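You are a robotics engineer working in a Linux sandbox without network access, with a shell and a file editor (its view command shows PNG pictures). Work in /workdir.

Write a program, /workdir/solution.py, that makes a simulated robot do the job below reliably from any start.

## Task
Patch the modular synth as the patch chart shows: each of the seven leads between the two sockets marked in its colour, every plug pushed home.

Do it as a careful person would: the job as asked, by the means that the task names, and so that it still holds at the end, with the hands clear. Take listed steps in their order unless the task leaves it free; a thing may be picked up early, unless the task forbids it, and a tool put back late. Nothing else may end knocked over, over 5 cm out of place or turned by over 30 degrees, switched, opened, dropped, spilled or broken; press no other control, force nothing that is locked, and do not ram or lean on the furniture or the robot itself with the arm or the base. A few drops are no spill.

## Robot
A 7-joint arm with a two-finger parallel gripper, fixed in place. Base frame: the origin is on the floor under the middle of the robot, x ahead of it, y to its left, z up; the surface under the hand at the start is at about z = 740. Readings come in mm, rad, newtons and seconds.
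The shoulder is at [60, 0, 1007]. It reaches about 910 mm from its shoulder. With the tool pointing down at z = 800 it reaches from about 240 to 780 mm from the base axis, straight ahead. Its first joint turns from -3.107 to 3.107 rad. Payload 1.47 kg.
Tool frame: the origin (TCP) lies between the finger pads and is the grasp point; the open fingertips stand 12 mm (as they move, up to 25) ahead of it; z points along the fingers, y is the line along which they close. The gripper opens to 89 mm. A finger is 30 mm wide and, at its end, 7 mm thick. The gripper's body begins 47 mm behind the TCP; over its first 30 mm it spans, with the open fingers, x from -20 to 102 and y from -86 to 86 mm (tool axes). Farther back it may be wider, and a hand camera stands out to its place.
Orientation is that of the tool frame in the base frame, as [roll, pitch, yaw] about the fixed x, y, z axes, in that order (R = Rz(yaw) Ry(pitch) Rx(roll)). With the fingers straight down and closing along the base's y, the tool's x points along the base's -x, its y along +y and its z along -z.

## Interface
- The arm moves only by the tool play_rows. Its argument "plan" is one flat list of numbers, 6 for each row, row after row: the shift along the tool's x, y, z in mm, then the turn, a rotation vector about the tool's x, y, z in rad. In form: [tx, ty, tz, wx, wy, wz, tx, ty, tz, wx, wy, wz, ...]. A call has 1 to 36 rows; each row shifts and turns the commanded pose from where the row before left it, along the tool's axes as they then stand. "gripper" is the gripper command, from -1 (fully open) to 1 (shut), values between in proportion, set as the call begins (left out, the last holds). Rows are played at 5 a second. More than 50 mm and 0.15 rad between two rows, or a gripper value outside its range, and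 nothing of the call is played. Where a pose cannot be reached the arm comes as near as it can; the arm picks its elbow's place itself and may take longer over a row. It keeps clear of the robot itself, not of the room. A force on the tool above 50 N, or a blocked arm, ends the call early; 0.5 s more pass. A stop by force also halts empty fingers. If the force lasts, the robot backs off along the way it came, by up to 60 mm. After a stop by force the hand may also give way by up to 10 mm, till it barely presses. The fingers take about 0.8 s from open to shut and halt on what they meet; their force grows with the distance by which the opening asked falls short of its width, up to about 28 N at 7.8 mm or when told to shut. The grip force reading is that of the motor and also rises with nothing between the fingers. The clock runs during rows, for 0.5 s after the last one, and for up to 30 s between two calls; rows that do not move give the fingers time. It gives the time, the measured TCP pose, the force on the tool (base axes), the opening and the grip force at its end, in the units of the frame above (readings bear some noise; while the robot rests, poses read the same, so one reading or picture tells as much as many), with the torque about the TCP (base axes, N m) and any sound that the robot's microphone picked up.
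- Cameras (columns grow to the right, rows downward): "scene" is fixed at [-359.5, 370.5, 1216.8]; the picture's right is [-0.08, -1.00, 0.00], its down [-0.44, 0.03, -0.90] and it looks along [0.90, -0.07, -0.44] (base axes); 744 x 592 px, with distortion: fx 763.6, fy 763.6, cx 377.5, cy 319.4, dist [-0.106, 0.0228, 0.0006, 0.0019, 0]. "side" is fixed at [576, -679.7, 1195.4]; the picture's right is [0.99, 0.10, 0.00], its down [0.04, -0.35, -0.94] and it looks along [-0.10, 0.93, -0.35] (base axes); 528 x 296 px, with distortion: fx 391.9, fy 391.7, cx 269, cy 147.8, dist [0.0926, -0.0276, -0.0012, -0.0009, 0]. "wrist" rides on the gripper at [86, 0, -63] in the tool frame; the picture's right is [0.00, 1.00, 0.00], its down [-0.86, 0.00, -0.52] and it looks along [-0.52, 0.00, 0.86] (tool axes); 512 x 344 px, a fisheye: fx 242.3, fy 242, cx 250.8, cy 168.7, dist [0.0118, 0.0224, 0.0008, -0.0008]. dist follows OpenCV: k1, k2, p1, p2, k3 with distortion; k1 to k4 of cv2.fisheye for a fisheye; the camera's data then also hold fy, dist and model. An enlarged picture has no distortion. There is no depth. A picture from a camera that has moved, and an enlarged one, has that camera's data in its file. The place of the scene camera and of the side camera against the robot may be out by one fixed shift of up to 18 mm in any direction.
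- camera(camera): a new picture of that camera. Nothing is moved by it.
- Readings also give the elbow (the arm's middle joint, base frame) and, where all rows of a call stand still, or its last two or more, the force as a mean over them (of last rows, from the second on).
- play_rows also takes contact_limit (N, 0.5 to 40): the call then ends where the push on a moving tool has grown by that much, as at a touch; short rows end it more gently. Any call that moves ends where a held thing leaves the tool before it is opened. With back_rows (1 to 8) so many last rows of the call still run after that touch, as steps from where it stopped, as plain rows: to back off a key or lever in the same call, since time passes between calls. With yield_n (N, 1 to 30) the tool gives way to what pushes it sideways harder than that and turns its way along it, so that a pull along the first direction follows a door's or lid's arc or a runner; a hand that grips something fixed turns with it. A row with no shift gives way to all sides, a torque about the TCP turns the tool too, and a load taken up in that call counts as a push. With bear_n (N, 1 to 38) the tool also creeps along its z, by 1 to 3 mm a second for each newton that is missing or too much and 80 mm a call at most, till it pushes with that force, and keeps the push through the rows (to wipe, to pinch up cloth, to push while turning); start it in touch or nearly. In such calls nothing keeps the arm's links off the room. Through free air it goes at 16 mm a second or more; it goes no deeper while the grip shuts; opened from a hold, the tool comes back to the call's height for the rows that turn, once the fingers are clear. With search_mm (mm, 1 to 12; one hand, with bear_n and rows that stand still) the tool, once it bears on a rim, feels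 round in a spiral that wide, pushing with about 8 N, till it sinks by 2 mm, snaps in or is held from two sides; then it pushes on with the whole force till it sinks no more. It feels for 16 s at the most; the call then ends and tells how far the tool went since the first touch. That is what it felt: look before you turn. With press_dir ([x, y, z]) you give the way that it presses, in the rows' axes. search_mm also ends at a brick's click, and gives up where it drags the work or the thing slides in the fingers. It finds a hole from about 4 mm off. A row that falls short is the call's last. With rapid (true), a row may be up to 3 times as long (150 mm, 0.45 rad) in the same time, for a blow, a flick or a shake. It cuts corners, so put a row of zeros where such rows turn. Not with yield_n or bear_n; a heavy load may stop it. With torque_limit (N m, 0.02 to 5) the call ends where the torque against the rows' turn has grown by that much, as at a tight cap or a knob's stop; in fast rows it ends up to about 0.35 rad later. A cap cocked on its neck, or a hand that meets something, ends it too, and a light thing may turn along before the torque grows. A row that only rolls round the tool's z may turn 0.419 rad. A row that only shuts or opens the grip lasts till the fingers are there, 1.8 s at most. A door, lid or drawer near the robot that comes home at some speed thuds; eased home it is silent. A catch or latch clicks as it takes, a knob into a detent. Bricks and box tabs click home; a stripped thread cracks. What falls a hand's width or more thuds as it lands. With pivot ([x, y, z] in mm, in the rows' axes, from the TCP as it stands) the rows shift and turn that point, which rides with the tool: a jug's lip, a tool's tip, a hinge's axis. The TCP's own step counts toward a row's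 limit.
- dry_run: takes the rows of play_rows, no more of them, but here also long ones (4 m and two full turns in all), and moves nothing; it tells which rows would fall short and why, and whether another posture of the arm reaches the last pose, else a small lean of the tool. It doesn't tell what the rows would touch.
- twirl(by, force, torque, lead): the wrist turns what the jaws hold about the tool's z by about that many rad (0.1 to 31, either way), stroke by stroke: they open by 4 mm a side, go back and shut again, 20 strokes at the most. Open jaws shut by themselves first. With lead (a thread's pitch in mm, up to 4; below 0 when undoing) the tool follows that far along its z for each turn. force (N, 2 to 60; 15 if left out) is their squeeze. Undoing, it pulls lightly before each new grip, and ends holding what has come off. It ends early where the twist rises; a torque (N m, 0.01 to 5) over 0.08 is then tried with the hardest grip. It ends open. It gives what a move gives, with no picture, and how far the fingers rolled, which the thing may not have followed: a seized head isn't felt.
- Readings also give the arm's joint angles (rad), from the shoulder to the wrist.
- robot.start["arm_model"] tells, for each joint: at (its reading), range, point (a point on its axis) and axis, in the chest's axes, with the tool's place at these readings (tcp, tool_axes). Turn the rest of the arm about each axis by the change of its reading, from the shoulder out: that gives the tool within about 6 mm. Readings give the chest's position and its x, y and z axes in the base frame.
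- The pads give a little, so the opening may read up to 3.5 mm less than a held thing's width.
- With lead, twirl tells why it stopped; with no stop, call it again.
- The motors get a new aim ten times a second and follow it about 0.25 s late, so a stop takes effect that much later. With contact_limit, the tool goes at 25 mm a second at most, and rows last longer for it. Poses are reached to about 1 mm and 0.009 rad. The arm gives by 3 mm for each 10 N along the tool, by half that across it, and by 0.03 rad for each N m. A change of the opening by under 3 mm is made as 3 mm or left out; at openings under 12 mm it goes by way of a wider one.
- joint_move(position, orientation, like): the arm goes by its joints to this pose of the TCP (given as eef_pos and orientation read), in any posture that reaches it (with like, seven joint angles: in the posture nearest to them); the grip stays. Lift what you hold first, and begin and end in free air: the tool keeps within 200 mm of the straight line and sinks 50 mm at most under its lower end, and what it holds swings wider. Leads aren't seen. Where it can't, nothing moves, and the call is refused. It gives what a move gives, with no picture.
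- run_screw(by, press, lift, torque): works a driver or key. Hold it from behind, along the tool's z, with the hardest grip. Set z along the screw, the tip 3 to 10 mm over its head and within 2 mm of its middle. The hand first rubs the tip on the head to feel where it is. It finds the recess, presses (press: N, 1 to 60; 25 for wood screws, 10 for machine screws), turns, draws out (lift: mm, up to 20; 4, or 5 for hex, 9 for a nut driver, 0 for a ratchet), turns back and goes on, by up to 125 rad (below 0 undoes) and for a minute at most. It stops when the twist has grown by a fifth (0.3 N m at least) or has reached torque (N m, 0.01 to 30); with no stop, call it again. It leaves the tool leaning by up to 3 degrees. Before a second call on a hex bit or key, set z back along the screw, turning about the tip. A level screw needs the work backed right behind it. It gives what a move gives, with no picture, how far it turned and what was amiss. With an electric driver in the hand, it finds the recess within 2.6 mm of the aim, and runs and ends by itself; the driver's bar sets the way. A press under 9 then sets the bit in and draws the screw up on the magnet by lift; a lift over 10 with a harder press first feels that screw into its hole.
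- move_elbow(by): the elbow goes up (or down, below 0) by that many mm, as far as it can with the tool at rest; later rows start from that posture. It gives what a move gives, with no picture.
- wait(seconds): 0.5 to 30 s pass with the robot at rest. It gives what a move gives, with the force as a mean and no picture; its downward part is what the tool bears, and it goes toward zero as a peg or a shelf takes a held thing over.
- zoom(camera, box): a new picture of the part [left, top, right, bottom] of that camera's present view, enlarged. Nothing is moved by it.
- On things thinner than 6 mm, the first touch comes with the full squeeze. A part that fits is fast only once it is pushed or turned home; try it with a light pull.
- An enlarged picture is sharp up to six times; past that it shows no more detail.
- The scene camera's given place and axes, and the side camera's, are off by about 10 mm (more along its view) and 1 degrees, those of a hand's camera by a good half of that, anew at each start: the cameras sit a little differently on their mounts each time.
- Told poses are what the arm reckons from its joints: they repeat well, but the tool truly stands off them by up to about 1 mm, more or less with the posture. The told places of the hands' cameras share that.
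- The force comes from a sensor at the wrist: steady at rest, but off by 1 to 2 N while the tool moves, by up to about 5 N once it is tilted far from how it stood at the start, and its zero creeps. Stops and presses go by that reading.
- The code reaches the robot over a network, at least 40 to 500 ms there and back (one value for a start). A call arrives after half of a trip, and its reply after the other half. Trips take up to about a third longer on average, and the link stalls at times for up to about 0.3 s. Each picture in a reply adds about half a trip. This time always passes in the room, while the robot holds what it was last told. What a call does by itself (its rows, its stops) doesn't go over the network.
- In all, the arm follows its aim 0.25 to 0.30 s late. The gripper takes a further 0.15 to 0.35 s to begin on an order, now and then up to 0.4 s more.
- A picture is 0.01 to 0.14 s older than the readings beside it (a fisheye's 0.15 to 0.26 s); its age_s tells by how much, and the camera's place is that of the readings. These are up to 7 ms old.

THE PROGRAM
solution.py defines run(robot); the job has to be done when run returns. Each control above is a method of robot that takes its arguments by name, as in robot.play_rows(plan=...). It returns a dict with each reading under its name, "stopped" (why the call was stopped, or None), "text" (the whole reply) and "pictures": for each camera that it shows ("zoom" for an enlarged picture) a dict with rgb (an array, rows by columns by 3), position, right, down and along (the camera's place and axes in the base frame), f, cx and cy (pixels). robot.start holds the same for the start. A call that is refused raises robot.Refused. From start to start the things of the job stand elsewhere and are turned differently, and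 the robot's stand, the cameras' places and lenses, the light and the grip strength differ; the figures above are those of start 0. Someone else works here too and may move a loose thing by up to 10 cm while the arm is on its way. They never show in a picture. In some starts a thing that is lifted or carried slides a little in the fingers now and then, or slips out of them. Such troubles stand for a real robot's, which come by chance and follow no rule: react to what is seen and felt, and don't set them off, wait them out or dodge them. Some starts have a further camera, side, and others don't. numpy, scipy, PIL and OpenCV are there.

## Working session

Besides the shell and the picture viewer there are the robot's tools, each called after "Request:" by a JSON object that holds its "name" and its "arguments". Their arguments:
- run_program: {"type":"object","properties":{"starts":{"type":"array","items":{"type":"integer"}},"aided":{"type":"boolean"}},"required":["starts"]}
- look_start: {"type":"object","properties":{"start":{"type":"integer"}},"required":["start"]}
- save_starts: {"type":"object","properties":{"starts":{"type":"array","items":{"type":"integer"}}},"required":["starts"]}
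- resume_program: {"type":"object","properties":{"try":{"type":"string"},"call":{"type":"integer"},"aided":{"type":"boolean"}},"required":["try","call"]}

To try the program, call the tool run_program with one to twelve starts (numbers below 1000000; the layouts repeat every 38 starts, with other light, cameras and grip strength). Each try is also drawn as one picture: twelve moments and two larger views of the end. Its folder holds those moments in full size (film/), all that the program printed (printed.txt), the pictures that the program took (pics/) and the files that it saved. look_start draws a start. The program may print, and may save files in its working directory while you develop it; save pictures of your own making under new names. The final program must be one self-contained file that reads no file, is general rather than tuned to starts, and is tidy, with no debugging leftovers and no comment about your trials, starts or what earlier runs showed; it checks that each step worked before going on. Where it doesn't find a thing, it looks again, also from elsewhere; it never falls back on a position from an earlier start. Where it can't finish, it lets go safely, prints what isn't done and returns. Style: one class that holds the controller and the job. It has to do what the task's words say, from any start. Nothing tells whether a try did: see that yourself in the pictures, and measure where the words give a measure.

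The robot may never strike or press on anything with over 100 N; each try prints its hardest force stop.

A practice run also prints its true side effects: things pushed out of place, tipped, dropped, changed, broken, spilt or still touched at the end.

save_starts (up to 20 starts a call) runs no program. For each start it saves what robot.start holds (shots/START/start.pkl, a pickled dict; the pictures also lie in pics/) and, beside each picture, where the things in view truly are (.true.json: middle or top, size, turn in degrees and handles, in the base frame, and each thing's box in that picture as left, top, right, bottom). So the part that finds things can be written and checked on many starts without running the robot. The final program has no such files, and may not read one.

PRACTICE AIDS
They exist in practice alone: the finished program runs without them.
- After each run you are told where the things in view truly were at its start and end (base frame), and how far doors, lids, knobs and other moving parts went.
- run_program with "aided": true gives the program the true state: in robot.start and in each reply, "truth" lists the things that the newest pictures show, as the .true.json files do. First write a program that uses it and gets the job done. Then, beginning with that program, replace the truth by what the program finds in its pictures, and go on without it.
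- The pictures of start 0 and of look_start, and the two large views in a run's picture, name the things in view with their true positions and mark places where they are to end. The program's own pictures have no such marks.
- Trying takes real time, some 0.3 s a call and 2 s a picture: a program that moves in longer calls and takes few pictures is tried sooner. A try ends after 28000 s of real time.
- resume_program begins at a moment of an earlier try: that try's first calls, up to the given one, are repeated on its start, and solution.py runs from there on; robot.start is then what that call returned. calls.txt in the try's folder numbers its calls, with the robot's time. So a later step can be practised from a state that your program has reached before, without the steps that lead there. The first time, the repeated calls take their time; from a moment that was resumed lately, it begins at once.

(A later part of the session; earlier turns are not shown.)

View /workdir/dev/out/m.png

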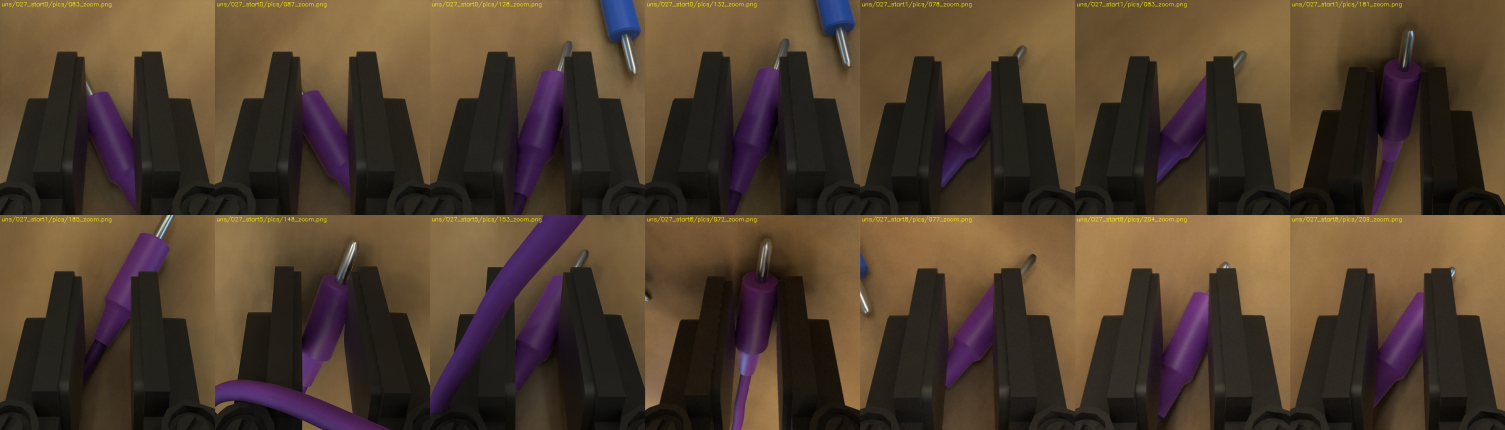

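```bash
cd /workdir; ls; ls src dev; wc -l src/*.py; cat src/00_head.py src/10_geom.py src/15_arm.py
```

```text
dev
pics
runs
shots
solution.py
src
start0
dev:
_sol.py
cal12.pkl
ck.py
coarse.pkl
col.py
data.py
e1.py
e2.py
e3.py
e4.py
e5.py
e6.py
e7.py
e8.py
e9.py
ed.py
geo.py
kin.py
lib0.py
load.py
mk.py
montage.py
out
pic.py
rec.py
show.sh
t1.py
t2.py
t3.py
t4.py
t_cal.py
t_ch.py
t_ch0.py
t_coarse.py
t_col.py
t_gr.py
t_held.py
t_held2.py
t_kin.py
t_pl.py
t_pl2.py
t_pl3.py
t_pl4.py

src:
00_head.py
10_geom.py
15_arm.py
20_synth.py
25_chart.py
30_plugs.py
40_room.py
45_grips.py
60_job.py
62_find.py
64_take.py
66_plug.py
68_main.py
   56 src/00_head.py
  145 src/10_geom.py
   93 src/15_arm.py
  142 src/20_synth.py
   58 src/25_chart.py
  243 src/30_plugs.py
  121 src/40_room.py
   89 src/45_grips.py
  239 src/60_job.py
   82 src/62_find.py
  271 src/64_take.py
  122 src/66_plug.py
   31 src/68_main.py
 1692 total
"""Patch a modular synth as its patch chart shows.

A lying plug is taken by a corner of the finger pads with the hand leaning back over its cord,
so that it stands upright once the hand has swung a quarter turn.  It is set into its socket,
gripped anew and pushed until it snaps.  Lengths are in mm, angles in rad, forces in N.
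"""
from contextlib import suppress
from dataclasses import dataclass, replace
from itertools import product

import cv2
import numpy as np
from scipy import ndimage, optimize
from scipy.spatial.transform import Rotation

UP = np.array([0.0, 0.0, 1.0])
TABLE = 740.0

# The synth, in its own frame: u along the rows, v toward the knobs, origin amid the sockets.
PANEL_HEIGHT = 53.0
PITCH = 35.0
ROW_V = (-19.5, 19.5)
LIGHT_COLUMNS = (0, 2, 3, 5, 6, 9)
PANEL_V = (-36.8, 91.7)
CASE_U, CASE_V = 188.0, (-43.0, 98.0)
KNOB_V = 72.5
SOCKETS = [(row, column) for row in range(2) for column in range(10)]

# The chart, in its own frame: amid the sockets of its drawing, x to the right, y up along it.
CHART_SCALE, CHART_HEIGHT, CHART_LEAN = 1.114, 152.5, np.radians(30)
CHART_BOX = ((-216, -178, -12), (216, 134, 3))

# Colours of the leads and of what lies behind them, as shares of the light modules' colour.
COLOURS = {"red": (0.9, 0.24, 0.22), "yellow": (1.1, 0.93, 0.22), "purple": (0.63, 0.35, 0.85),
           "blue": (0.25, 0.42, 0.88), "green": (0.27, 0.69, 0.36), "orange": (1.12, 0.6, 0.22),
           "white": (1.15, 1.14, 1.12)}
WOOD, CHEEK, BLACK = (0.88, 0.72, 0.5), (0.5, 0.31, 0.19), (0.2, 0.2, 0.21)

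# A plug, along its axis from the barrel's front shoulder.
PIN_LENGTH = 14.0
BARREL_LENGTH, BARREL_RADIUS, CHAMFER = 24.0, 5.5, 0.6
PLUG_BACK = 36.0
PROFILE = (BARREL_LENGTH, 26.0, PLUG_BACK), (BARREL_RADIUS, 4.05, 2.8)
DETENT = 8.0

# A lead: how high it is held to hang free, how far its other plug trails, and how far apart the
# backs of its plugs may be taken once one is in its socket.
HANGING, TRAIL, TETHER = 345.0, 235.0, 215.0

# The hand: the rear corner of the fingertips, and the point of their ends that pushes, in the tool frame.
CORNER, LEDGE = np.array([-15.0, 0.0, 25.5]), np.array([-5.0, 0.0, 25.5])
LINK_RADIUS = 58.0
GAP, NARROW, CAGE, GRIP_DEPTH = 22.0, 18.0, 13.6, 4.7

# Beyond this far to the synth's side, things up to this height may stand; behind it is the wall.
WORK_U, WORK_V, UNKNOWN_HEIGHT = 400.0, 330.0, 170.0


# ---------------------------------------------------------------- geometry

def unit(v):
    v = np.asarray(v, float)
    return v / np.maximum(np.linalg.norm(v, axis=-1, keepdims=True), 1e-12)


def turn(vector):
    """Rotation matrix of a rotation vector."""
    return cv2.Rodrigues(np.asarray(vector, float))[0]


def turn_between(a, b):
    """Rotation vector, in base axes, that takes orientation a to b."""
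    return Rotation.from_matrix(b @ a.T).as_rotvec()


def axes(z, x):
    """Orientation with this z axis and its x axis nearest to x."""
    z = unit(z)
    x = unit(x - z * np.dot(x, z))
    return np.column_stack([x, np.cross(z, x), z])


def heading(angle):
    return np.array([np.cos(angle), np.sin(angle), 0.0])


def bearing_of(direction):
    return np.arctan2(direction[1], direction[0])


def wrapped(angle):
    return (angle + np.pi) % (2 * np.pi) - np.pi


def softened(errors):
    """Errors, in spreads, with the large ones made to count less."""
    return errors / (1 + (errors / 2) ** 2) ** 0.35


def stance(R):
    """An orientation of the hand as its swing from pointing down (x, y) and its camera's heading."""
    side = np.cross(-UP, R[:, 2])
    swing = unit(side) * np.arctan2(np.linalg.norm(side), -R[2, 2])
    return np.array([swing[0], swing[1], bearing_of(turn(-swing) @ R[:, 0])])


def from_stance(values):
    return turn([values[0], values[1], 0.0]) @ axes(-UP, heading(values[2]))


def leaning(camera, lean):
    """Orientation with the camera at this heading and the fingers leaning that far toward it."""
    ahead = heading(camera)
    return axes(ahead * np.sin(lean) - UP * np.cos(lean), ahead)


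@dataclass
class Frame:
    """A place and orientation in the base frame."""
    p: np.ndarray
    R: np.ndarray

    def out(self, local):
        return self.p + np.asarray(local, float) @ self.R.T

    def into(self, points):
        return (np.asarray(points, float) - self.p) @ self.R

    def shifted(self, by):
        return Frame(self.p + by, self.R)


def stacked(frames):
    return np.array([frame.p for frame in frames]), np.array([frame.R for frame in frames])


def upright(x, y, z, yaw):
    return Frame(np.array([x, y, z], float), axes(UP, heading(yaw)))


def socket_place(socket):
    row, column = socket
    return np.array([(column - 4.5) * PITCH, ROW_V[row], 0.0])


@dataclass
class View:
    """A picture with its camera (axes: right, down, along) and its likeness to each lead's colour."""
    rgb: np.ndarray
    frame: Frame
    focal: np.ndarray
    centre: np.ndarray
    dist: np.ndarray = None
    fisheye: bool = False
    likes: dict = None

    @classmethod
    def of(cls, picture):
        R = axes(picture["along"], np.asarray(picture["right"], float))
        return cls(np.asarray(picture["rgb"]), Frame(np.array(picture["position"], float), R),
                   np.array([picture["f"], picture.get("fy", picture["f"])]),
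                   np.array([picture["cx"], picture["cy"]]), picture.get("dist"),
                   picture.get("model") == "fisheye")

    def project(self, points):
        """Pixels of points; those behind the camera land far outside the picture."""
        q = self.frame.into(points)
        ahead = q[..., 2:] > 1.0
        xy = q[..., :2] / np.where(ahead, q[..., 2:], 1.0)
        if self.dist is not None:
            k = self.dist
            r = np.maximum(np.linalg.norm(xy, axis=-1, keepdims=True), 1e-9)
            if self.fisheye:
                t = np.arctan(r)
                xy = xy * t * (1 + k[0] * t ** 2 + k[1] * t ** 4 + k[2] * t ** 6 + k[3] * t ** 8) / r
            else:
                xy = xy * (1 + k[0] * r ** 2 + k[1] * r ** 4)
                ahead = ahead & (r < 1.2)
        return np.where(ahead, xy * self.focal + self.centre, -1e4)

    def rays(self, pixels):
        """Directions of the pixels of an enlarged picture."""
        xy = (np.asarray(pixels, float) - self.centre) / self.focal
        return unit(np.concatenate([xy, np.ones_like(xy[..., :1])], -1)) @ self.frame.R.T

    def holds(self, pixels, margin=0):
        height, width = self.rgb.shape[:2]
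        return ((pixels >= margin) & (pixels <= np.array([width, height]) - 1 - margin)).all(-1)

    def sample(self, points, image=None):
        """The picture's (or this image's) values at a 2-D array of points, and which are in view."""
        pixels = self.project(points).astype(np.float32)
        image = self.rgb.astype(np.float32) if image is None else image
        values = cv2.remap(image, pixels[..., 0], pixels[..., 1], cv2.INTER_LINEAR,
                           borderMode=cv2.BORDER_REPLICATE)
        return values, self.holds(pixels)


def plane_grid(frame, us, vs):
    u, v = np.meshgrid(us, vs)
    return frame.out(np.stack([u, v, np.zeros_like(u)], -1))


# ---------------------------------------------------------------- the arm's kinematics

@dataclass
class Chain:
    """The joints of the arm; its methods take a stack of postures."""
    at: np.ndarray
    limits: np.ndarray
    points: np.ndarray
    spins: np.ndarray
    tool: Frame

    @classmethod
    def of(cls, start):
        model, chest = start["arm_model"], np.array(start["chest position"])
        x, _, z = np.array(model["tool_axes"])
        return cls(np.array(model["at"]), np.array(model["range"]), np.array(model["point"]) + chest,
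                   unit(model["axis"]), Frame(np.array(model["tcp"]) + chest, axes(z, x)))

    def forward(self, q):
        """Place and orientation of the tool, and a point and the axis of each joint."""
        R, shift = np.tile(np.eye(3), (len(q), 1, 1)), np.zeros((len(q), 3))
        points, spins = [], []
        for point, spin, angle in zip(self.points, self.spins, (q - self.at).T):
            points.append(R @ point + shift)
            spins.append(R @ spin)
            R = R @ Rotation.from_rotvec(angle[:, None] * spin).as_matrix()
            shift = points[-1] - R @ point
        return R @ self.tool.p + shift, R @ self.tool.R, np.stack(points, 1), np.stack(spins, 1)

    def poses(self, q):
        return [Frame(*pose) for pose in zip(*self.forward(q)[:2])] if len(q) else []

    def strain(self, q):
        """How awkward postures are, near a joint's end or with the elbow swung out; slope and bend of it."""
        margin = np.array([0.6, 0.4, 0.4, 0.4, 0.6, 0.4, 0.6])
        near = q - np.clip(q, self.limits[:, 0] + margin, self.limits[:, 1] - margin)
        over = q - np.clip(q, self.limits[:, 0] + 0.12, self.limits[:, 1] - 0.12)
        weight = np.array([0, 0.1, 0.15, 0, 0.1, 0, 0])
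        return ((4 * near ** 2 + 200 * over ** 2 + weight * q ** 2).sum(1),
                4 * near + 200 * over + weight * q, 4 * (near != 0) + 200 * (over != 0) + weight)

    def solve(self, p, R, q, steps=40):
        """Easy postures near q that put the tool at these poses, and whether they do."""
        for step in range(steps + 1):
            at, facing, points, spins = self.forward(q)
            error = np.hstack([(p - at) / 300,
                               Rotation.from_matrix(R @ facing.transpose(0, 2, 1)).as_rotvec()])
            if step == steps:
                return q, np.linalg.norm(error, axis=1) < 0.004
            J = np.concatenate([np.cross(spins, at[:, None] - points) / 300, spins], 2)
            _, slope, bend = self.strain(q)
            damping = bend + (0.6 if step < steps - 2 else 6.0)
            dq = np.linalg.solve(2e4 * J @ J.transpose(0, 2, 1) + damping[:, None] * np.eye(7),
                                 2e4 * J @ error[..., None] - slope[..., None])[..., 0]
            q = q + dq / np.maximum(1, np.abs(dq).max(1, keepdims=True) / 0.4)

    def postures(self, poses, like=None, pull=0.0):
        """The easiest posture for each pose, drawn toward a given one, and its cost (infinite if out of reach)."""
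        p, R = stacked(poses)
        bearing = np.arctan2(p[:, 1], p[:, 0] - self.points[0, 0])
        roll = wrapped(bearing - np.array([stance(r)[2] for r in R]))
        seeds = [] if like is None else [np.tile(like, (len(p), 1))]
        for last in (roll, roll - 2 * np.pi * np.sign(roll)):
            seeds.append(np.tile([0.0, 0.3, 0.0, 2.0, 0.0, 1.0, 0.0], (len(p), 1)))
            seeds[-1][:, 0], seeds[-1][:, 6] = bearing, np.clip(last, -2.8, 2.8)
        q, reached = self.solve(np.vstack([p] * len(seeds)), np.vstack([R] * len(seeds)), np.vstack(seeds))
        cost = self.strain(q)[0] + (0 if like is None else pull * np.linalg.norm(q - like, axis=1))
        cost = np.where(reached, cost, np.inf).reshape(len(seeds), -1)
        return q.reshape(len(seeds), -1, 7)[cost.argmin(0), np.arange(len(p))], cost.min(0)

    def sweep(self, first, last, height, bowed):
        """Postures from one to another; the tool goes straight or round the base, this high over its lower end."""
        ends = self.forward(np.array([first, last]))[0]
        tops = np.maximum(ends[:, 2], ends[:, 2].min() + height)
        knots = np.cumsum([0, tops[0] - ends[0, 2], np.linalg.norm(ends[1] - ends[0]) + 150 * np.abs(last - first).max(),
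                           tops[1] - ends[1, 2]]) + np.arange(4)

        def between(*values):
            return np.interp(np.linspace(0, knots[-1], 49), knots, values)

        p = np.column_stack([between(*np.repeat(ends[:, 0], 2)), between(*np.repeat(ends[:, 1], 2)),
                             between(ends[0, 2], *tops, ends[1, 2])])
        if bowed:
            p[:, :2] = unit(p[:, :2]) * between(*np.repeat(np.hypot(ends[:, 0], ends[:, 1]), 2))[:, None]
        q = first + np.outer(between(0, 0, 1, 1), last - first)
        for _ in range(10):
            at, _, points, spins = self.forward(q)
            J = np.cross(spins, at[:, None] - points)
            dq = (J @ np.linalg.solve(J.transpose(0, 2, 1) @ J + 3000 * np.eye(3), (p - at)[..., None]))[..., 0]
            q = np.clip(q + dq / np.maximum(1, np.abs(dq).max(1, keepdims=True) / 0.3), *(self.limits + [0.08, -0.08]).T)
        return np.vstack([first, q[1:-1], last])
```

```bash
cd /workdir; cat src/20_synth.py src/25_chart.py
```

```text
# ---------------------------------------------------------------- finding the synth

def shade(view):
    """+1 where the picture is light grey, -1 where it is black, 0 where it is coloured."""
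    rgb = cv2.GaussianBlur(view.rgb.astype(np.float32), (0, 0), 0.8) + 4
    light = rgb.mean(-1)
    level = np.percentile(light, 90)
    pale = np.clip((rgb.min(-1) / rgb.max(-1) - 0.5) / 0.2, 0, 1)
    return (np.clip((light / level - 0.45) / 0.3, 0, 1) * pale
            - np.clip((0.5 - light / level) / 0.2, 0, 1)).astype(np.float32)


def stripes(u, v, v_range):
    """The modules' pattern of light (+1) and black (-1), 0 off the panel."""
    column = np.floor(u / PITCH + 5)
    inside = (column >= 0) & (column < 10) & (v > v_range[0]) & (v < v_range[1])
    return np.where(np.isin(column, LIGHT_COLUMNS), 0.8, -1.2) * inside


def stripe_scores(view, cell, xs, ys, yaws):
    """How well the panel's stripes fit the view, by yaw and place in the plane of the panel."""
    values, valid = view.sample(plane_grid(upright(0, 0, TABLE + PANEL_HEIGHT, 0), xs, ys), shade(view))
    seen = values * valid
    seen -= cv2.GaussianBlur(seen, (0, 0), 50 / cell)
    dx, dy = np.meshgrid(*[np.arange(-int(205 / cell), int(205 / cell) + 1) * cell] * 2)
    scores = []
    for c, s in zip(np.cos(yaws), np.sin(yaws)):
        pattern = stripes(c * dx + s * dy, c * dy - s * dx, PANEL_V).astype(np.float32)
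        scores.append(cv2.filter2D(seen, -1, pattern / np.abs(pattern).sum(), borderType=cv2.BORDER_CONSTANT))
    return np.array(scores)


def synth_candidates(views, count=3):
    """Likely frames of the synth within reach and facing the robot, best first."""
    cell, yaws = 5.0, np.radians(np.arange(-180, 180, 3))
    xs, ys = np.arange(-300, 1000, cell), np.arange(-1000, 1000, cell)
    total = 0
    for view in views:
        scores = stripe_scores(view, cell, xs, ys, yaws)
        total = total + 0.3 * scores + ndimage.maximum_filter(scores, (3, 7, 7))
    x, y = np.meshgrid(xs, ys)
    facing = np.cos(yaws)[:, None, None] * y - np.sin(yaws)[:, None, None] * x
    total[(facing < 200) | (np.hypot(x, y) > 820)] = -9
    found = []
    for _ in range(count):
        k, row, column = np.unravel_index(total.argmax(), total.shape)
        found.append(upright(xs[column], ys[row], TABLE + PANEL_HEIGHT, yaws[k]))
        total[:, np.hypot(x - xs[column], y - ys[row]) < 80] = -9
    return found


def synth_near(view, guess, reach):
    """The frame within reach of a guess at which the stripes fit this view best, and the fit."""
    cell = 2.0
    yaws = np.arctan2(guess.R[1, 0], guess.R[0, 0]) + np.radians(np.arange(-6, 6.1, 0.75)) * reach / 30
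    span = np.arange(-210 - reach, 211 + reach, cell)
    scores = stripe_scores(view, cell, guess.p[0] + span, guess.p[1] + span, yaws)
    scores[:, np.hypot(*np.meshgrid(span, span)) > reach] = -9
    k, row, column = np.unravel_index(scores.argmax(), scores.shape)
    return upright(guess.p[0] + span[column], guess.p[1] + span[row], guess.p[2], yaws[k]), scores.max()


def socket_middle(view, grey, place):
    """The middle of the bare socket near a place, about which it looks the same after half a turn."""
    cell = 0.25
    span = np.arange(-21, 22) * cell
    window = np.hypot(*np.meshgrid(span, span)) < 5.2
    for _ in range(6):
        patch, valid = view.sample(plane_grid(place, span, span), grey)
        patch = cv2.GaussianBlur(patch, (0, 0), 1.2)
        dv, du = np.gradient(patch + patch[::-1, ::-1], cell)
        odd = (patch - patch[::-1, ::-1])[window]
        step = np.linalg.lstsq(np.column_stack([du[window], dv[window]]), -odd, rcond=None)[0]
        place = Frame(place.out(np.r_[np.clip(step, -0.4, 0.4), 0]), place.R)
    if valid.all() and odd.std() < 0.45 * patch[window].std() and np.abs(step).max() < 0.05:
        return place.p
    return None


def find_sockets(view, synth, reach, sockets=SOCKETS):
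    """Pixels of the bare sockets that are seen, all shifted alike by up to reach from where expected."""
    cell, slack = 0.5, 1.0 + 0.12 * reach
    span = np.arange(-reach - 6, reach + 6.01, cell)
    r = np.hypot(*np.meshgrid(*[np.arange(-8, 9) * cell] * 2))
    hole, nut = r < 1.6, (r > 2.4) & (r < 3.6)
    kernel = (nut / nut.sum() - hole / hole.sum()).astype(np.float32)
    grey = np.sqrt(view.rgb.astype(np.float32).mean(-1))
    responses = {}
    for socket in sockets:
        patch, valid = view.sample(plane_grid(Frame(synth.out(socket_place(socket)), synth.R), span, span), grey)
        responses[socket] = np.clip(cv2.filter2D(patch, -1, kernel), 0, None) * valid
    u, v = np.meshgrid(span, span)
    votes = sum(cv2.GaussianBlur(np.minimum(response, 2), (0, 0), 0.6 * slack / cell)
                for response in responses.values())
    best = (votes * (np.hypot(u, v) <= reach)).argmax()
    nearby = np.hypot(u - u.flat[best], v - v.flat[best]) <= slack
    found = {}
    for socket, response in responses.items():
        k = (response * nearby).argmax()
        if response.flat[k] * nearby.flat[k] > 0.7:
            guess = Frame(synth.out(socket_place(socket) + [u.flat[k], v.flat[k], 0]), synth.R)
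            middle = socket_middle(view, grey, guess)
            if middle is not None:
                found[socket] = view.project(middle)
    return found


def mounted(view, mount):
    """The view with its camera's told place corrected by the error of its mount."""
    told = view.frame
    return replace(view, frame=Frame(told.out(mount[:3]), told.R @ turn(mount[3:])))


def unmounted(view, mount):
    R = view.frame.R @ turn(-mount[3:])
    return replace(view, frame=Frame(view.frame.p - R @ mount[:3], R))


def fit_synth(sightings, synth):
    """Synth frame, error of the camera's mount and misfit (mm) from (view, socket pixels) pairs."""
    start = np.r_[synth.p[:2], TABLE + PANEL_HEIGHT, bearing_of(synth.R[:, 0])]
    synth_spread = np.array([30, 30, 1.0, 0.1])
    mount_spread = np.array([5, 5, 5, 0.008, 0.008, 0.008])
    posture_spread = np.array([0.4, 0.4, 0.4, 0.001, 0.001, 0.001])
    data = [(view, np.array([socket_place(s) for s in found]), np.array(list(found.values())))
            for view, found in sightings]

    def misfits(x):
        frame = upright(*(start + x[:4] * synth_spread))
        parts = []
        for k, (view, places, pixels) in enumerate(data):
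            seen = mounted(view, x[4:10] * mount_spread + x[10 + 6 * k:16 + 6 * k] * posture_spread)
            points = frame.out(places)
            scale = seen.frame.into(points)[:, 2:] / seen.focal
            parts.append(((seen.project(points) - pixels) * scale).ravel())
        return np.concatenate(parts)

    x = optimize.least_squares(lambda x: np.r_[softened(misfits(x) / 0.08), x],
                               np.zeros(10 + 6 * len(data)), max_nfev=60).x
    return upright(*(start + x[:4] * synth_spread)), x[4:10] * mount_spread, np.median(np.abs(misfits(x)))


# ---------------------------------------------------------------- reading the chart

def chart_frame(synth, u, v, yaw, height=CHART_HEIGHT, lean=CHART_LEAN):
    right = turn(UP * yaw) @ synth.R[:, 0]
    return Frame(synth.out([u, v, height - PANEL_HEIGHT]),
                 axes(np.cross(right, UP) * np.cos(lean) + UP * np.sin(lean), right))


def find_chart(view, synth):
    """The frame of the chart behind the synth, and how well its drawing fits (up to 1)."""
    grey = cv2.GaussianBlur(np.log(view.rgb.astype(np.float32).mean(-1) + 20), (0, 0), 1.2)
    cell = 4.0
    us, vs, wide = np.arange(-184, 185, cell), np.arange(-48, 97, cell), np.arange(-520, 521, cell)
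    drawing = np.minimum(stripes(*np.meshgrid(us, vs), PANEL_V), 0).astype(np.float32)
    best = -1, None
    for yaw in np.radians(np.arange(-36, 37, 4)):
        for v in np.arange(150, 360, 12):
            frame = chart_frame(synth, 0, v, yaw)
            strip = view.sample(plane_grid(frame, wide * CHART_SCALE, vs * CHART_SCALE), grey)[0]
            fits = cv2.matchTemplate(strip, drawing, cv2.TM_CCOEFF_NORMED)[0]
            along = (wide[fits.argmax()] - us[0]) * CHART_SCALE
            if fits.max() > best[0]:
                best = fits.max(), (along * np.cos(yaw), v + along * np.sin(yaw), yaw, CHART_HEIGHT, CHART_LEAN)

    def misfit(x):
        frame = chart_frame(synth, *(best[1] + x * [8, 8, 0.04, 5, 0.03]))
        seen = view.sample(plane_grid(frame, us * CHART_SCALE, vs * CHART_SCALE), grey)[0]
        return 0.002 * (x[3:] ** 2).sum() - np.corrcoef(seen.ravel(), drawing.ravel())[0, 1]

    fit = optimize.minimize(misfit, np.zeros(5), method="Nelder-Mead",
                            options={"initial_simplex": np.vstack([np.zeros(5), np.eye(5)]), "xatol": 0.03})
    return chart_frame(synth, *(best[1] + fit.x * [8, 8, 0.04, 5, 0.03])), -fit.fun


def patch_colour(view, frame, place, half):
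    span = np.linspace(-half, half, 7)
    values, valid = view.sample(plane_grid(Frame(frame.out(place), frame.R), span, span))
    return np.median(values.reshape(-1, 3), 0) if valid.all() else np.full(3, np.nan)


def light_grey(view, frame, scale=1.0):
    """The colour of the light modules, on the synth or on its drawing."""
    places = [socket_place((0, column)) + [side, 0, 0] for column in LIGHT_COLUMNS for side in (-12, 12)]
    return np.nanmedian([patch_colour(view, frame, place * scale, 2) for place in places], 0)


def read_chart(view, chart):
    """The sockets marked in each colour."""
    grey = light_grey(view, chart, CHART_SCALE)
    marked = {}
    for socket in SOCKETS:
        colour = patch_colour(view, chart, socket_place(socket) * CHART_SCALE, 2) / grey
        if colour.max() > 0.5:
            name = max(COLOURS, key=lambda name: unit(COLOURS[name]) @ unit(colour))
            marked.setdefault(name, []).append(socket)
    return marked
```

```bash
cd /workdir; cat src/30_plugs.py src/40_room.py src/45_grips.py
```

```text
# ---------------------------------------------------------------- seeing plugs

@dataclass
class Plug:
    """The middle of a barrel's front shoulder, and the way its pin points."""
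    p: np.ndarray
    a: np.ndarray

    def behind(self, length):
        return self.p - np.multiply.outer(length, self.a)

    @property
    def middle(self):
        return self.behind(BARREL_LENGTH / 2)

    @property
    def tip(self):
        return self.behind(-PIN_LENGTH)

    @property
    def back(self):
        return self.behind(PLUG_BACK)

    @property
    def bottom(self):
        """The height of the barrel's lowest point."""
        return self.behind([CHAMFER, BARREL_LENGTH])[:, 2].min() - BARREL_RADIUS * np.hypot(*self.a[:2])

    @property
    def on_table(self):
        """Whether it rests on the table, level or tipped a little by its cord."""
        return bool(abs(self.bottom - TABLE) < 3 and abs(self.a[2]) < 0.36)

    def out_of(self, frame):
        return Plug(frame.out(self.p), frame.R @ self.a)

    def into(self, frame):
        return Plug(frame.into(self.p), self.a @ frame.R)


def tint(rgb):
    """Shares of red and blue in a colour, and, counting less, its brightness."""
    rgb = np.asarray(rgb, np.float32)
    total = rgb.sum(-1)
    return np.stack([rgb[..., 0] / total, rgb[..., 2] / total, 0.09 * np.log(total)], -1)


def likenesses(view, grey):
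    """For each lead and pixel, 1 if it has the lead's colour, and 0 if another explains it better."""
    seen = tint((cv2.GaussianBlur(view.rgb.astype(np.float32), (0, 0), 0.7) + 2) / grey) - tint(WOOD)
    square = np.einsum("ijk,ijk->ij", seen, seen)
    shares, distances = [], []
    for way in tint([*COLOURS.values(), CHEEK, BLACK]) - tint(WOOD):
        shares.append(seen @ way / (way @ way))
        nearest = np.clip(shares[-1], 0.55, 1.25)
        distances.append(np.sqrt(np.abs(square + (way @ way) * nearest * (nearest - 2 * shares[-1]))))
    likes = {}
    for k, colour in enumerate(COLOURS):
        margin = np.min(distances[:k] + distances[k + 1:], 0) - distances[k]
        likes[colour] = np.clip(2.5 * shares[k] - 0.7, 0, 1) * np.clip(0.6 + margin / 0.03, 0, 1)
    return likes


def plug_scores(view, colour, places, ways):
    """How much the view looks like a plug (up to 1) with its shoulder at each place."""
    side = unit(np.cross(ways, places - view.frame.p))
    score = 1.0
    for coloured, weight, along, across in (
            (True, 0.7, (2, 7, 12, 17, 22), (-3.5,)), (True, 0.7, (2, 7, 12, 17, 22), (3.5,)),
            (True, 0.6, (27, 31, 35, 40), (0,)), (False, 0.8, (2, 9, 16, 23), (-8, 8)),
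            (False, 0.6, (33, 40), (-5, 5)), (False, 0.8, (-3.5, -8), (-3.2, 3.2))):
        s, w = (ticks.reshape(-1, 1) for ticks in np.meshgrid(along, across))
        values, valid = view.sample(places[:, None] - s * ways[:, None] + w * side[:, None], view.likes[colour])
        score = score * (1 - weight * np.where(valid, 1 - values if coloured else values, 0.5).mean(1))
    return score


def thick_spots(view, colour, count):
    """Pixels at which the colour lies as thick as on a barrel."""
    like = view.likes[colour]
    middle = view.rays(np.array(like.shape[::-1]) / 2)
    scale = view.focal[0] * max(-middle[2], 0.3) / (view.frame.p[2] - TABLE)
    spots = cv2.GaussianBlur(like, (0, 0), 3.5 * scale) - 0.8 * cv2.GaussianBlur(like, (0, 0), 10 * scale)
    rows, columns = np.nonzero((spots == ndimage.maximum_filter(spots, int(14 * scale) | 1)) & (spots > 0.22))
    return np.column_stack([columns, rows])[np.argsort(-spots[rows, columns])[:count]]


def way_of(bearing, pitch):
    return np.stack([np.cos(bearing) * np.cos(pitch), np.sin(bearing) * np.cos(pitch), np.sin(pitch)], -1)


def guess_plugs(views, colour, heights, pitches, count=10):
    """Plugs seen in the first view, as (score in all views, plug), best first.

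    Their barrels' middles are sought at these heights, and their pins at these pitches.
    """
    grid = np.stack(np.meshgrid(heights, np.radians(np.arange(0, 360, 15)), pitches, [-5, 0, 5], [0]), -1)
    spread = np.array([3.0 * (len(heights) > 1), 0.12, 0.15 * (len(pitches) > 1), 2.5, 1.5])
    random, eye, found = np.random.default_rng(0), views[0].frame.p, []
    for ray in views[0].rays(thick_spots(views[0], colour, count)):
        trials = grid.reshape(-1, 5)
        for shrink in (1, 0.7, 0.4, 0.25, 0):
            height, bearing, pitch, ahead, aside = trials.T
            ways = way_of(bearing, pitch)
            places = (eye + np.outer((height - eye[2]) / min(ray[2], -0.1), ray)
                      + (BARREL_LENGTH / 2 + ahead[:, None]) * ways
                      + aside[:, None] * way_of(bearing + np.pi / 2, 0 * pitch))
            scores = np.prod([plug_scores(view, colour, places, ways) for view in views], 0)
            best = np.argsort(-scores)[:5]
            trials = np.repeat(trials[best], 60, 0) + random.normal(size=(300, 5)) * spread * shrink
        found.append((scores[best[0]] ** (1 / len(views)), Plug(places[best[0]], ways[best[0]])))
    kept = []
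    for score, plug in sorted(found, key=lambda pair: -pair[0]):
        if all(np.linalg.norm(plug.middle - other.middle) > 9 for _, other in kept):
            kept.append((score, plug))
    return kept


def seek_plug(view, colour, plug):
    """The likeliest plug in a view among those slid a little along the table and turned from a given one."""
    ahead, aside, yaw = (ticks.reshape(-1, 1) for ticks in np.meshgrid(
        np.arange(-18, 18.1, 1.0), np.arange(-4, 4.1, 0.8), np.radians(np.arange(-30, 31, 4))))
    left = np.cross(UP, plug.a)
    ways = plug.a * np.cos(yaw) + left * np.sin(yaw)
    places = plug.middle + ahead * plug.a + aside * left + ways * BARREL_LENGTH / 2
    best = (plug_scores(view, colour, places, ways) - 0.002 * np.abs(ahead[:, 0])).argmax()
    return Plug(places[best], unit(ways[best]))


def outline(plug, eye, whole=True):
    """Points on a plug's outline as seen from the eye, or only on its front; and points 1 mm outside."""
    sight = unit(plug.p - eye)
    side = unit(np.cross(plug.a, sight))
    facing, beyond = plug.a @ sight, np.cross(side, plug.a)
    along = np.r_[np.linspace(2, 22, 9), 24.5, 25.0, 29, 32, 34.5] if whole else np.linspace(1.5, 4.5, 3)
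    radii, further = (np.interp(s, *PROFILE)[:, None] for s in (along, along + 0.1))
    taper = (further - radii) / 0.1
    rolled = np.clip(-taper * facing / np.sqrt(1.001 - facing ** 2), -0.8, 0.8)
    points, normals = [], []
    for sign in (1, -1):
        spokes = rolled * beyond + sign * np.sqrt(1 - rolled ** 2) * side
        points.append(plug.behind(along) + radii * spokes)
        normals.append(unit(spokes + taper * plug.a))
    angles = np.radians(np.outer([1, -1], np.linspace(6 if facing > 0 else 30, 60, 5))).reshape(-1, 1)
    spokes = -np.sign(facing) * np.cos(angles) * beyond + np.sin(angles) * side
    normals.append(unit(np.cos(angles) * np.cross(sight, side) + np.sin(angles) * side * abs(facing)))
    wide = (normals[-1] * (spokes - plug.a)).sum(1, keepdims=True) > 0
    points.append(plug.p + (BARREL_RADIUS - CHAMFER) * spokes + wide * CHAMFER * (spokes - plug.a))
    points = np.vstack(points)
    return points, points + np.vstack(normals)


def edge_offsets(view, colour, plug, reach, whole):
    """How far outside its outline's points a plug's edge is seen (mm), and where one is seen."""
    points, outside = outline(plug, view.frame.p, whole)
    pixel = np.linalg.norm(plug.p - view.frame.p) / view.focal[0]
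    step = pixel / 2
    gap = int(max(5, 0.5 / step))
    offsets = np.arange(-int(reach / step) - gap, int(reach / step) + gap + 1) * step
    lines = points[:, None] + offsets[:, None] * (outside - points)[:, None]
    rgb, valid = view.sample(lines, cv2.GaussianBlur(view.rgb.astype(np.float32), (0, 0), 1.0))
    own = view.sample(lines, view.likes[colour])[0]
    slope = np.linalg.norm(np.gradient(rgb, axis=1), axis=-1)[:, gap:-gap]
    strength = slope * own[:, :-2 * gap] * (1 - 0.7 * own[:, 2 * gap:])
    offsets = offsets[gap:-gap]
    peak = offsets[(strength / (1 + (offsets / reach) ** 2)).argmax(1)]
    weights = slope ** 3 * (np.abs(offsets - peak[:, None]) < 2.2 * pixel) + 1e-9
    return weights @ offsets / weights.sum(1), valid.all(1) & (strength.max(1) > 0.4)


def fit_plug(views, colour, plug, prior=None, reaches=(3.0, 1.5, 0.9), whole=True):
    """The plug whose outline fits the views, and the share of its outline that is seen to fit.

    `prior` gives further errors of a plug, in spreads, from what else is known of it.
    """
    guess = plug
    tilt = axes(plug.a, np.cross(plug.a, views[0].frame.p - plug.p))

    def plug_of(x):
        a = unit(tilt @ [0.1 * x[3], 0.1 * x[4], 1.0])
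        return Plug(guess.middle + 3 * x[:3] + a * BARREL_LENGTH / 2, a)

    def in_views(x):
        plug = plug_of(x)
        shifts = np.vstack([np.zeros(3), 0.7 * x[5:].reshape(-1, 3)])
        return [Plug(plug.p + shift, plug.a) for shift in shifts]

    def misfits(x, edges):
        parts = []
        for view, plug, (pixels, normals, seen) in zip(views, in_views(x), edges):
            at = view.project(outline(plug, view.frame.p, whole)[0])
            parts.append((((at - pixels) * normals).sum(1))[seen])
        return np.concatenate(parts)

    x = np.zeros(2 + 3 * len(views))
    for reach in reaches:
        edges = []
        for view, plug in zip(views, in_views(x)):
            offsets, seen = edge_offsets(view, colour, plug, reach, whole)
            at, outside = (view.project(points) for points in outline(plug, view.frame.p, whole))
            scale = np.linalg.norm(outside - at, axis=1, keepdims=True) + 1e-9
            spread = np.hypot(0.35, scale * 0.06 * reach)
            edges.append((at + offsets[:, None] * (outside - at), (outside - at) / scale / spread, seen))
        x = optimize.least_squares(
            lambda x: np.r_[softened(misfits(x, edges)), x * np.where(np.arange(len(x)) < 5, 0.4, 1.0),
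                            prior(plug_of(x)) if prior else []], x, max_nfev=12).x
    return plug_of(x), (np.abs(misfits(x, edges)) < 2.5).sum() / sum(len(edge[2]) for edge in edges)


def resting_on(level, spread, known, angle_spread):
    """The prior of a plug that rests on a level surface, pitched about as known."""
    return lambda plug: [(plug.bottom - level) / spread, (plug.a[2] - known.a[2]) / angle_spread]


def near_to(known, eye, depth_spread, angle_spread):
    """The prior of a plug whose distance from the eye and whose direction are about known."""
    return lambda plug: np.r_[(plug.behind(20) - known.behind(20)) @ unit(known.p - eye) / depth_spread,
                              (plug.a - known.a) / angle_spread]


def cord_points(views, colour):
    """Points of a lead's cord on which three views agree, and the way that it runs at each."""
    thin = [cv2.morphologyEx(view.likes[colour], cv2.MORPH_TOPHAT, np.ones((25, 25))) for view in views]
    pixels = np.argwhere(cv2.erode(thin[0], np.ones((3, 3))) > 0.5)[:, ::-1]
    if len(pixels) < 20:
        return np.zeros((0, 3)), np.zeros((0, 3))
    rays, eye = views[0].rays(pixels[::len(pixels) // 700 + 1]), views[0].frame.p
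    heights = TABLE + np.arange(2, 190, 1.5)
    lines = eye + rays[:, None] * ((heights - eye[2]) / np.minimum(rays[:, 2:], -0.1))[..., None]
    agreement = np.prod([np.multiply(*view.sample(lines, cv2.GaussianBlur(image, (0, 0), 1.5)))
                         for view, image in zip(views[1:], thin[1:])], 0)
    points = lines[np.arange(len(lines)), agreement.argmax(1)][agreement.max(1) > 0.35]
    middles, ways = [], []
    for point in points[::3]:
        near = points[np.linalg.norm(points - point, axis=1) < 12]
        if len(near) >= 8:
            _, spreads, directions = np.linalg.svd(near - near.mean(0))
            if spreads[0] > 2.5 * spreads[1]:
                middles.append(near.mean(0))
                ways.append(directions[0])
    return np.reshape(middles, (-1, 3)), np.reshape(ways, (-1, 3))


# ---------------------------------------------------------------- keeping clear of the room

def box_points(low, high, step):
    """Points all over the faces of a box."""
    ticks = [np.linspace(a, b, int(np.ceil((b - a) / step)) + 1) for a, b in zip(low, high)]
    points = np.stack(np.meshgrid(*ticks), -1).reshape(-1, 3)
    return points[((points == low) | (points == high)).any(1)]


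def box_distance(points, low, high):
    out = np.maximum(np.subtract(low, points), np.subtract(points, high))
    return np.linalg.norm(np.maximum(out, 0), axis=-1) + np.minimum(out.max(-1), 0)


def hand_outline(opening):
    """Points on the hand, in the tool frame, and the room that each should have."""
    half = opening / 2
    fingers = np.vstack([box_points((-15, half, -10), (15, half + 8, CORNER[2]), 10),
                         box_points((-11, half, -25), (11, half + 16, 12), 16)])
    body = np.vstack([box_points(low, high, 22) for low, high in (
        ((-14, -max(54, half + 42), -75), (14, max(54, half + 42), -30)),
        ((-22, -53, -70), (22, 53, -42)), ((-32, -53, -110), (32, 53, -70)),
        ((-39, -50, -180), (39, 50, -110)), ((-58, -22, -122), (-30, 22, -72)),
        ((72, -14, -92), (107, 14, -44)), ((40, -8, -122), (72, 8, -90)))])
    points = np.vstack([fingers, fingers * [1, -1, 1], body])
    return points, np.where(np.arange(len(points)) < 2 * len(fingers), 0.0, 4.0)


def link_spheres(joint_points, tool_places):
    """Centres of spheres of LINK_RADIUS that cover forearm and wrist."""
    elbow, wrist, flange = joint_points[:, 3], joint_points[:, 5], joint_points[:, 6]
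    back = unit(flange - tool_places)
    return np.stack([elbow + (wrist - elbow) * share for share in (0.3, 0.55, 0.8, 1.0)]
                    + [flange + back * 50, flange + back * 95], 1)


@dataclass
class Room:
    """What stands in the way: table, synth, chart, standing plugs and the unknown to the sides."""
    synth: Frame
    chart: Frame
    column: np.ndarray
    plugs: tuple = ()

    def distance(self, points, near=None):
        """How far points are from all but the table; around `near` nothing unknown stands."""
        local = self.synth.into(points)
        gap = np.minimum(box_distance(local, (-CASE_U, CASE_V[0], -99), (CASE_U, CASE_V[1], 2)),
                         box_distance(local, (-170, KNOB_V - 12, 0), (170, KNOB_V + 12, 20)))
        gap = np.minimum(gap, box_distance(self.chart.into(points), *CHART_BOX) - 6)
        gap = np.minimum(gap, np.maximum(np.linalg.norm(points[..., :2] - self.column[:2], axis=-1) - 85,
                                         points[..., 2] - self.column[2] - 80))
        for socket in self.plugs:
            off = local - socket_place(socket)
            radial = np.linalg.norm(off[..., :2], axis=-1) - BARREL_RADIUS
            gap = np.minimum(gap, np.maximum(radial, off[..., 2] - PLUG_BACK - 4))
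        aside = np.maximum(WORK_U - np.abs(local[..., 0]), points[..., 2] - TABLE - UNKNOWN_HEIGHT)
        if near is not None:
            aside = np.maximum(aside, 115 - np.linalg.norm((points - near)[..., :2], axis=-1))
        return np.minimum(np.minimum(gap, aside), WORK_V - local[..., 1])

    def clearance(self, poses, opening, spheres=None, near=None):
        """The room to spare at each pose, for the hand and, if given, for the links' spheres."""
        outline, room = hand_outline(opening)
        points = np.array([pose.out(outline) for pose in poses])
        gap = (np.minimum(self.distance(points, near), points[..., 2] - TABLE + 4) - room).min(1)
        if spheres is not None:
            links = np.minimum(self.distance(spheres, near), spheres[..., 2] - TABLE)
            gap = np.minimum(gap, links.min(1) - LINK_RADIUS)
        return gap

    def hides(self, eye, point):
        line = point + np.linspace(0.06, 1, 40)[:, None] * (eye - point)
        return self.distance(line, point).min() < 0


def glide(start, goal):
    """Poses, a row apart, straight from start to goal."""
    twist = turn_between(start.R, goal.R)
    count = int(max(np.linalg.norm(goal.p - start.p) / 45, np.linalg.norm(twist) / 0.135)) + 1
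    return [Frame(start.p + (goal.p - start.p) * share, turn(twist * share) @ start.R)
            for share in np.arange(1, count + 1) / count]


def rows_along(start, poses):
    rows = []
    for pose in poses:
        rows.append(np.r_[start.into(pose.p), turn_between(start.R, pose.R) @ start.R])
        start = pose
    return rows


class Litter:
    """A map of where each lead was last seen to lie on the table."""
    CELL, LOW, HIGH = 4.0, np.array([-200.0, -800.0]), np.array([900.0, 800.0])

    def __init__(self):
        columns, rows = ((self.HIGH - self.LOW) / self.CELL).astype(int)
        self.maps = {colour: np.zeros((rows, columns), bool) for colour in COLOURS}

    def note(self, view, grey):
        grid = plane_grid(upright(0, 0, TABLE + 3, 0), *(np.arange(low, high, self.CELL)
                                                         for low, high in zip(self.LOW, self.HIGH)))
        rgb, valid = view.sample(grid)
        valid &= rgb.sum(-1) > 0.33 * grey.sum()
        for colour, like in view.likes.items():
            self.maps[colour][valid] = view.sample(grid, cv2.dilate(like, np.ones((3, 3))))[0][valid] > 0.6

    def bends_left(self, colour, plug):
        """Whether, looking the way its pin points, more of a plug's lead lies to its left than to its right."""
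        offsets = self.LOW + self.CELL * np.argwhere(self.maps[colour])[:, ::-1] - plug.middle[:2]
        near = offsets[np.linalg.norm(offsets, axis=1) < 180]
        return (near @ np.cross(UP, plug.a)[:2]).sum() > 0

    def at(self, points, but):
        """Whether any lead but one lies at these points."""
        others = np.any([seen for colour, seen in self.maps.items() if colour != but], 0)
        cells = np.round((points[..., :2] - self.LOW) / self.CELL).astype(int)
        return others[np.clip(cells[..., 1], 0, len(others) - 1), np.clip(cells[..., 0], 0, others.shape[1] - 1)]


# ---------------------------------------------------------------- grips

def lowest_corner(pose):
    """The height of the lowest corner of the fingertips, opened for a plug."""
    return pose.out([[x, y * (GAP / 2 + 7), CORNER[2]] for x in (-15, 15) for y in (-1, 1)])[:, 2].min()


@dataclass(frozen=True)
class Grip:
    """How the hand holds a barrel: at an angle to it, the camera on the pin's side (1) or the cord's."""
    angle: float
    side: int
    along: float
    roll: float = 0.0

    def down(self, plug):
        return turn(plug.a * self.roll) @ unit(plug.a * plug.a[2] - UP)

    def on(self, plug):
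        """The hand's pose: the fingertips' lowest corner so far along the plug, past its axis or on the table."""
        eased = Plug(plug.p, unit(plug.a * [1, 1, 0.5])) if plug.on_table else plug
        down, c, s = self.down(eased), np.cos(self.angle), np.sin(self.angle)
        R = axes(eased.a * c + down * s, self.side * (eased.a * s - down * c))
        corner = CORNER * [self.side * (1 if c >= 0 else -1), 1, 1]
        pose = Frame(plug.behind(self.along) + GRIP_DEPTH * down - R @ corner, R)
        if plug.on_table:
            return pose.shifted(UP * (TABLE + BARREL_RADIUS - GRIP_DEPTH - lowest_corner(pose)))
        return pose

    def held(self, tool):
        """The plug that a hand at this pose holds in this grip."""
        plug = Plug(np.zeros(3), heading(0))
        return plug.into(self.on(plug)).out_of(tool)

    def before(self, plug):
        """The pose from which the hand takes a last look and closes in."""
        pose = self.on(plug)
        return pose.shifted(-45 * pose.R[:, 2] - 10 * self.down(plug))


def centred(angle):
    """How far along a plug the fingertips' lowest corner is when the pads are centred on its barrel."""
    slope = np.tan(angle)
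    return BARREL_LENGTH / 2 + np.clip(GRIP_DEPTH * (slope - 1 / slope) / 2, -15, 15)


PLUGGING = Grip(np.radians(30), 1, 17.5)


def fetching_grips(plug):
    """Grips by which a plug can be moved about, each with what speaks against it."""
    rolls = np.radians([0, -8, 8] if plug.on_table else [0, -15, 15, -35, 35, -60, 60, -90, 90])
    return [(0.8 * np.cos(angle) ** 2 + abs(roll) * (5 if plug.on_table else 0.4) + 0.04 * shift + 1.5 * (side < 0),
             Grip(angle, side, centred(angle) + shift, roll))
            for angle, roll, shift, side in product(np.radians([45, 60, 75, 89, 105, 120, 135]), rolls, (0, 7), (1, -1))]


def swivel(grip, plug):
    """Poses that lead around a lying plug from a grip to the one for plugging."""
    count = int((grip.angle - PLUGGING.angle) / 0.1) + 2
    angles = np.linspace(grip.angle, PLUGGING.angle, count)
    shifts = np.linspace(grip.along - centred(grip.angle), PLUGGING.along - centred(PLUGGING.angle), count)
    return [Grip(angle, 1, centred(angle) + shift).on(plug) for angle, shift in zip(angles, shifts)]


def underfoot(views, pose):
    """How much of any lead lies where the fingers of this pose come down."""
    x, y = np.meshgrid(np.linspace(-15, 15, 11), [-19, -15, -11.5, -8.5, 8.5, 11.5, 15, 19])
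    ends = pose.out(np.stack([x, y, np.full_like(x, CORNER[2])], -1)).reshape(-1, 3)
    lowest = ends[:, 2].min()
    backs = ends[ends[:, 2] < lowest + 1] - np.array([3, 6, 9, 12])[:, None, None] * pose.R[:, 2]
    points = np.vstack([ends, *backs])
    points = points[points[:, 2] < lowest + 6] * [1, 1, 0] + UP * (lowest + 3)
    seen = [np.max([view.sample(points[None], like)[0] for like in view.likes.values()], 0) for view in views]
    return np.sqrt(6 * np.min(seen, 0).mean())


def lead_order(patch):
    """The leads in an order that fills a back socket, where possible, before the one in front of it."""
    order, left = [], dict(patch)
    while left:
        waiting = {socket for pair in left.values() for socket in pair}
        order.append(min(left, key=lambda name: (
            sum((1, column) in waiting - set(left[name]) for row, column in left[name] if row == 0),
            -sum(row for row, _ in left[name]), min(column for _, column in left[name]))))
        del left[order[-1]]
    return order
```

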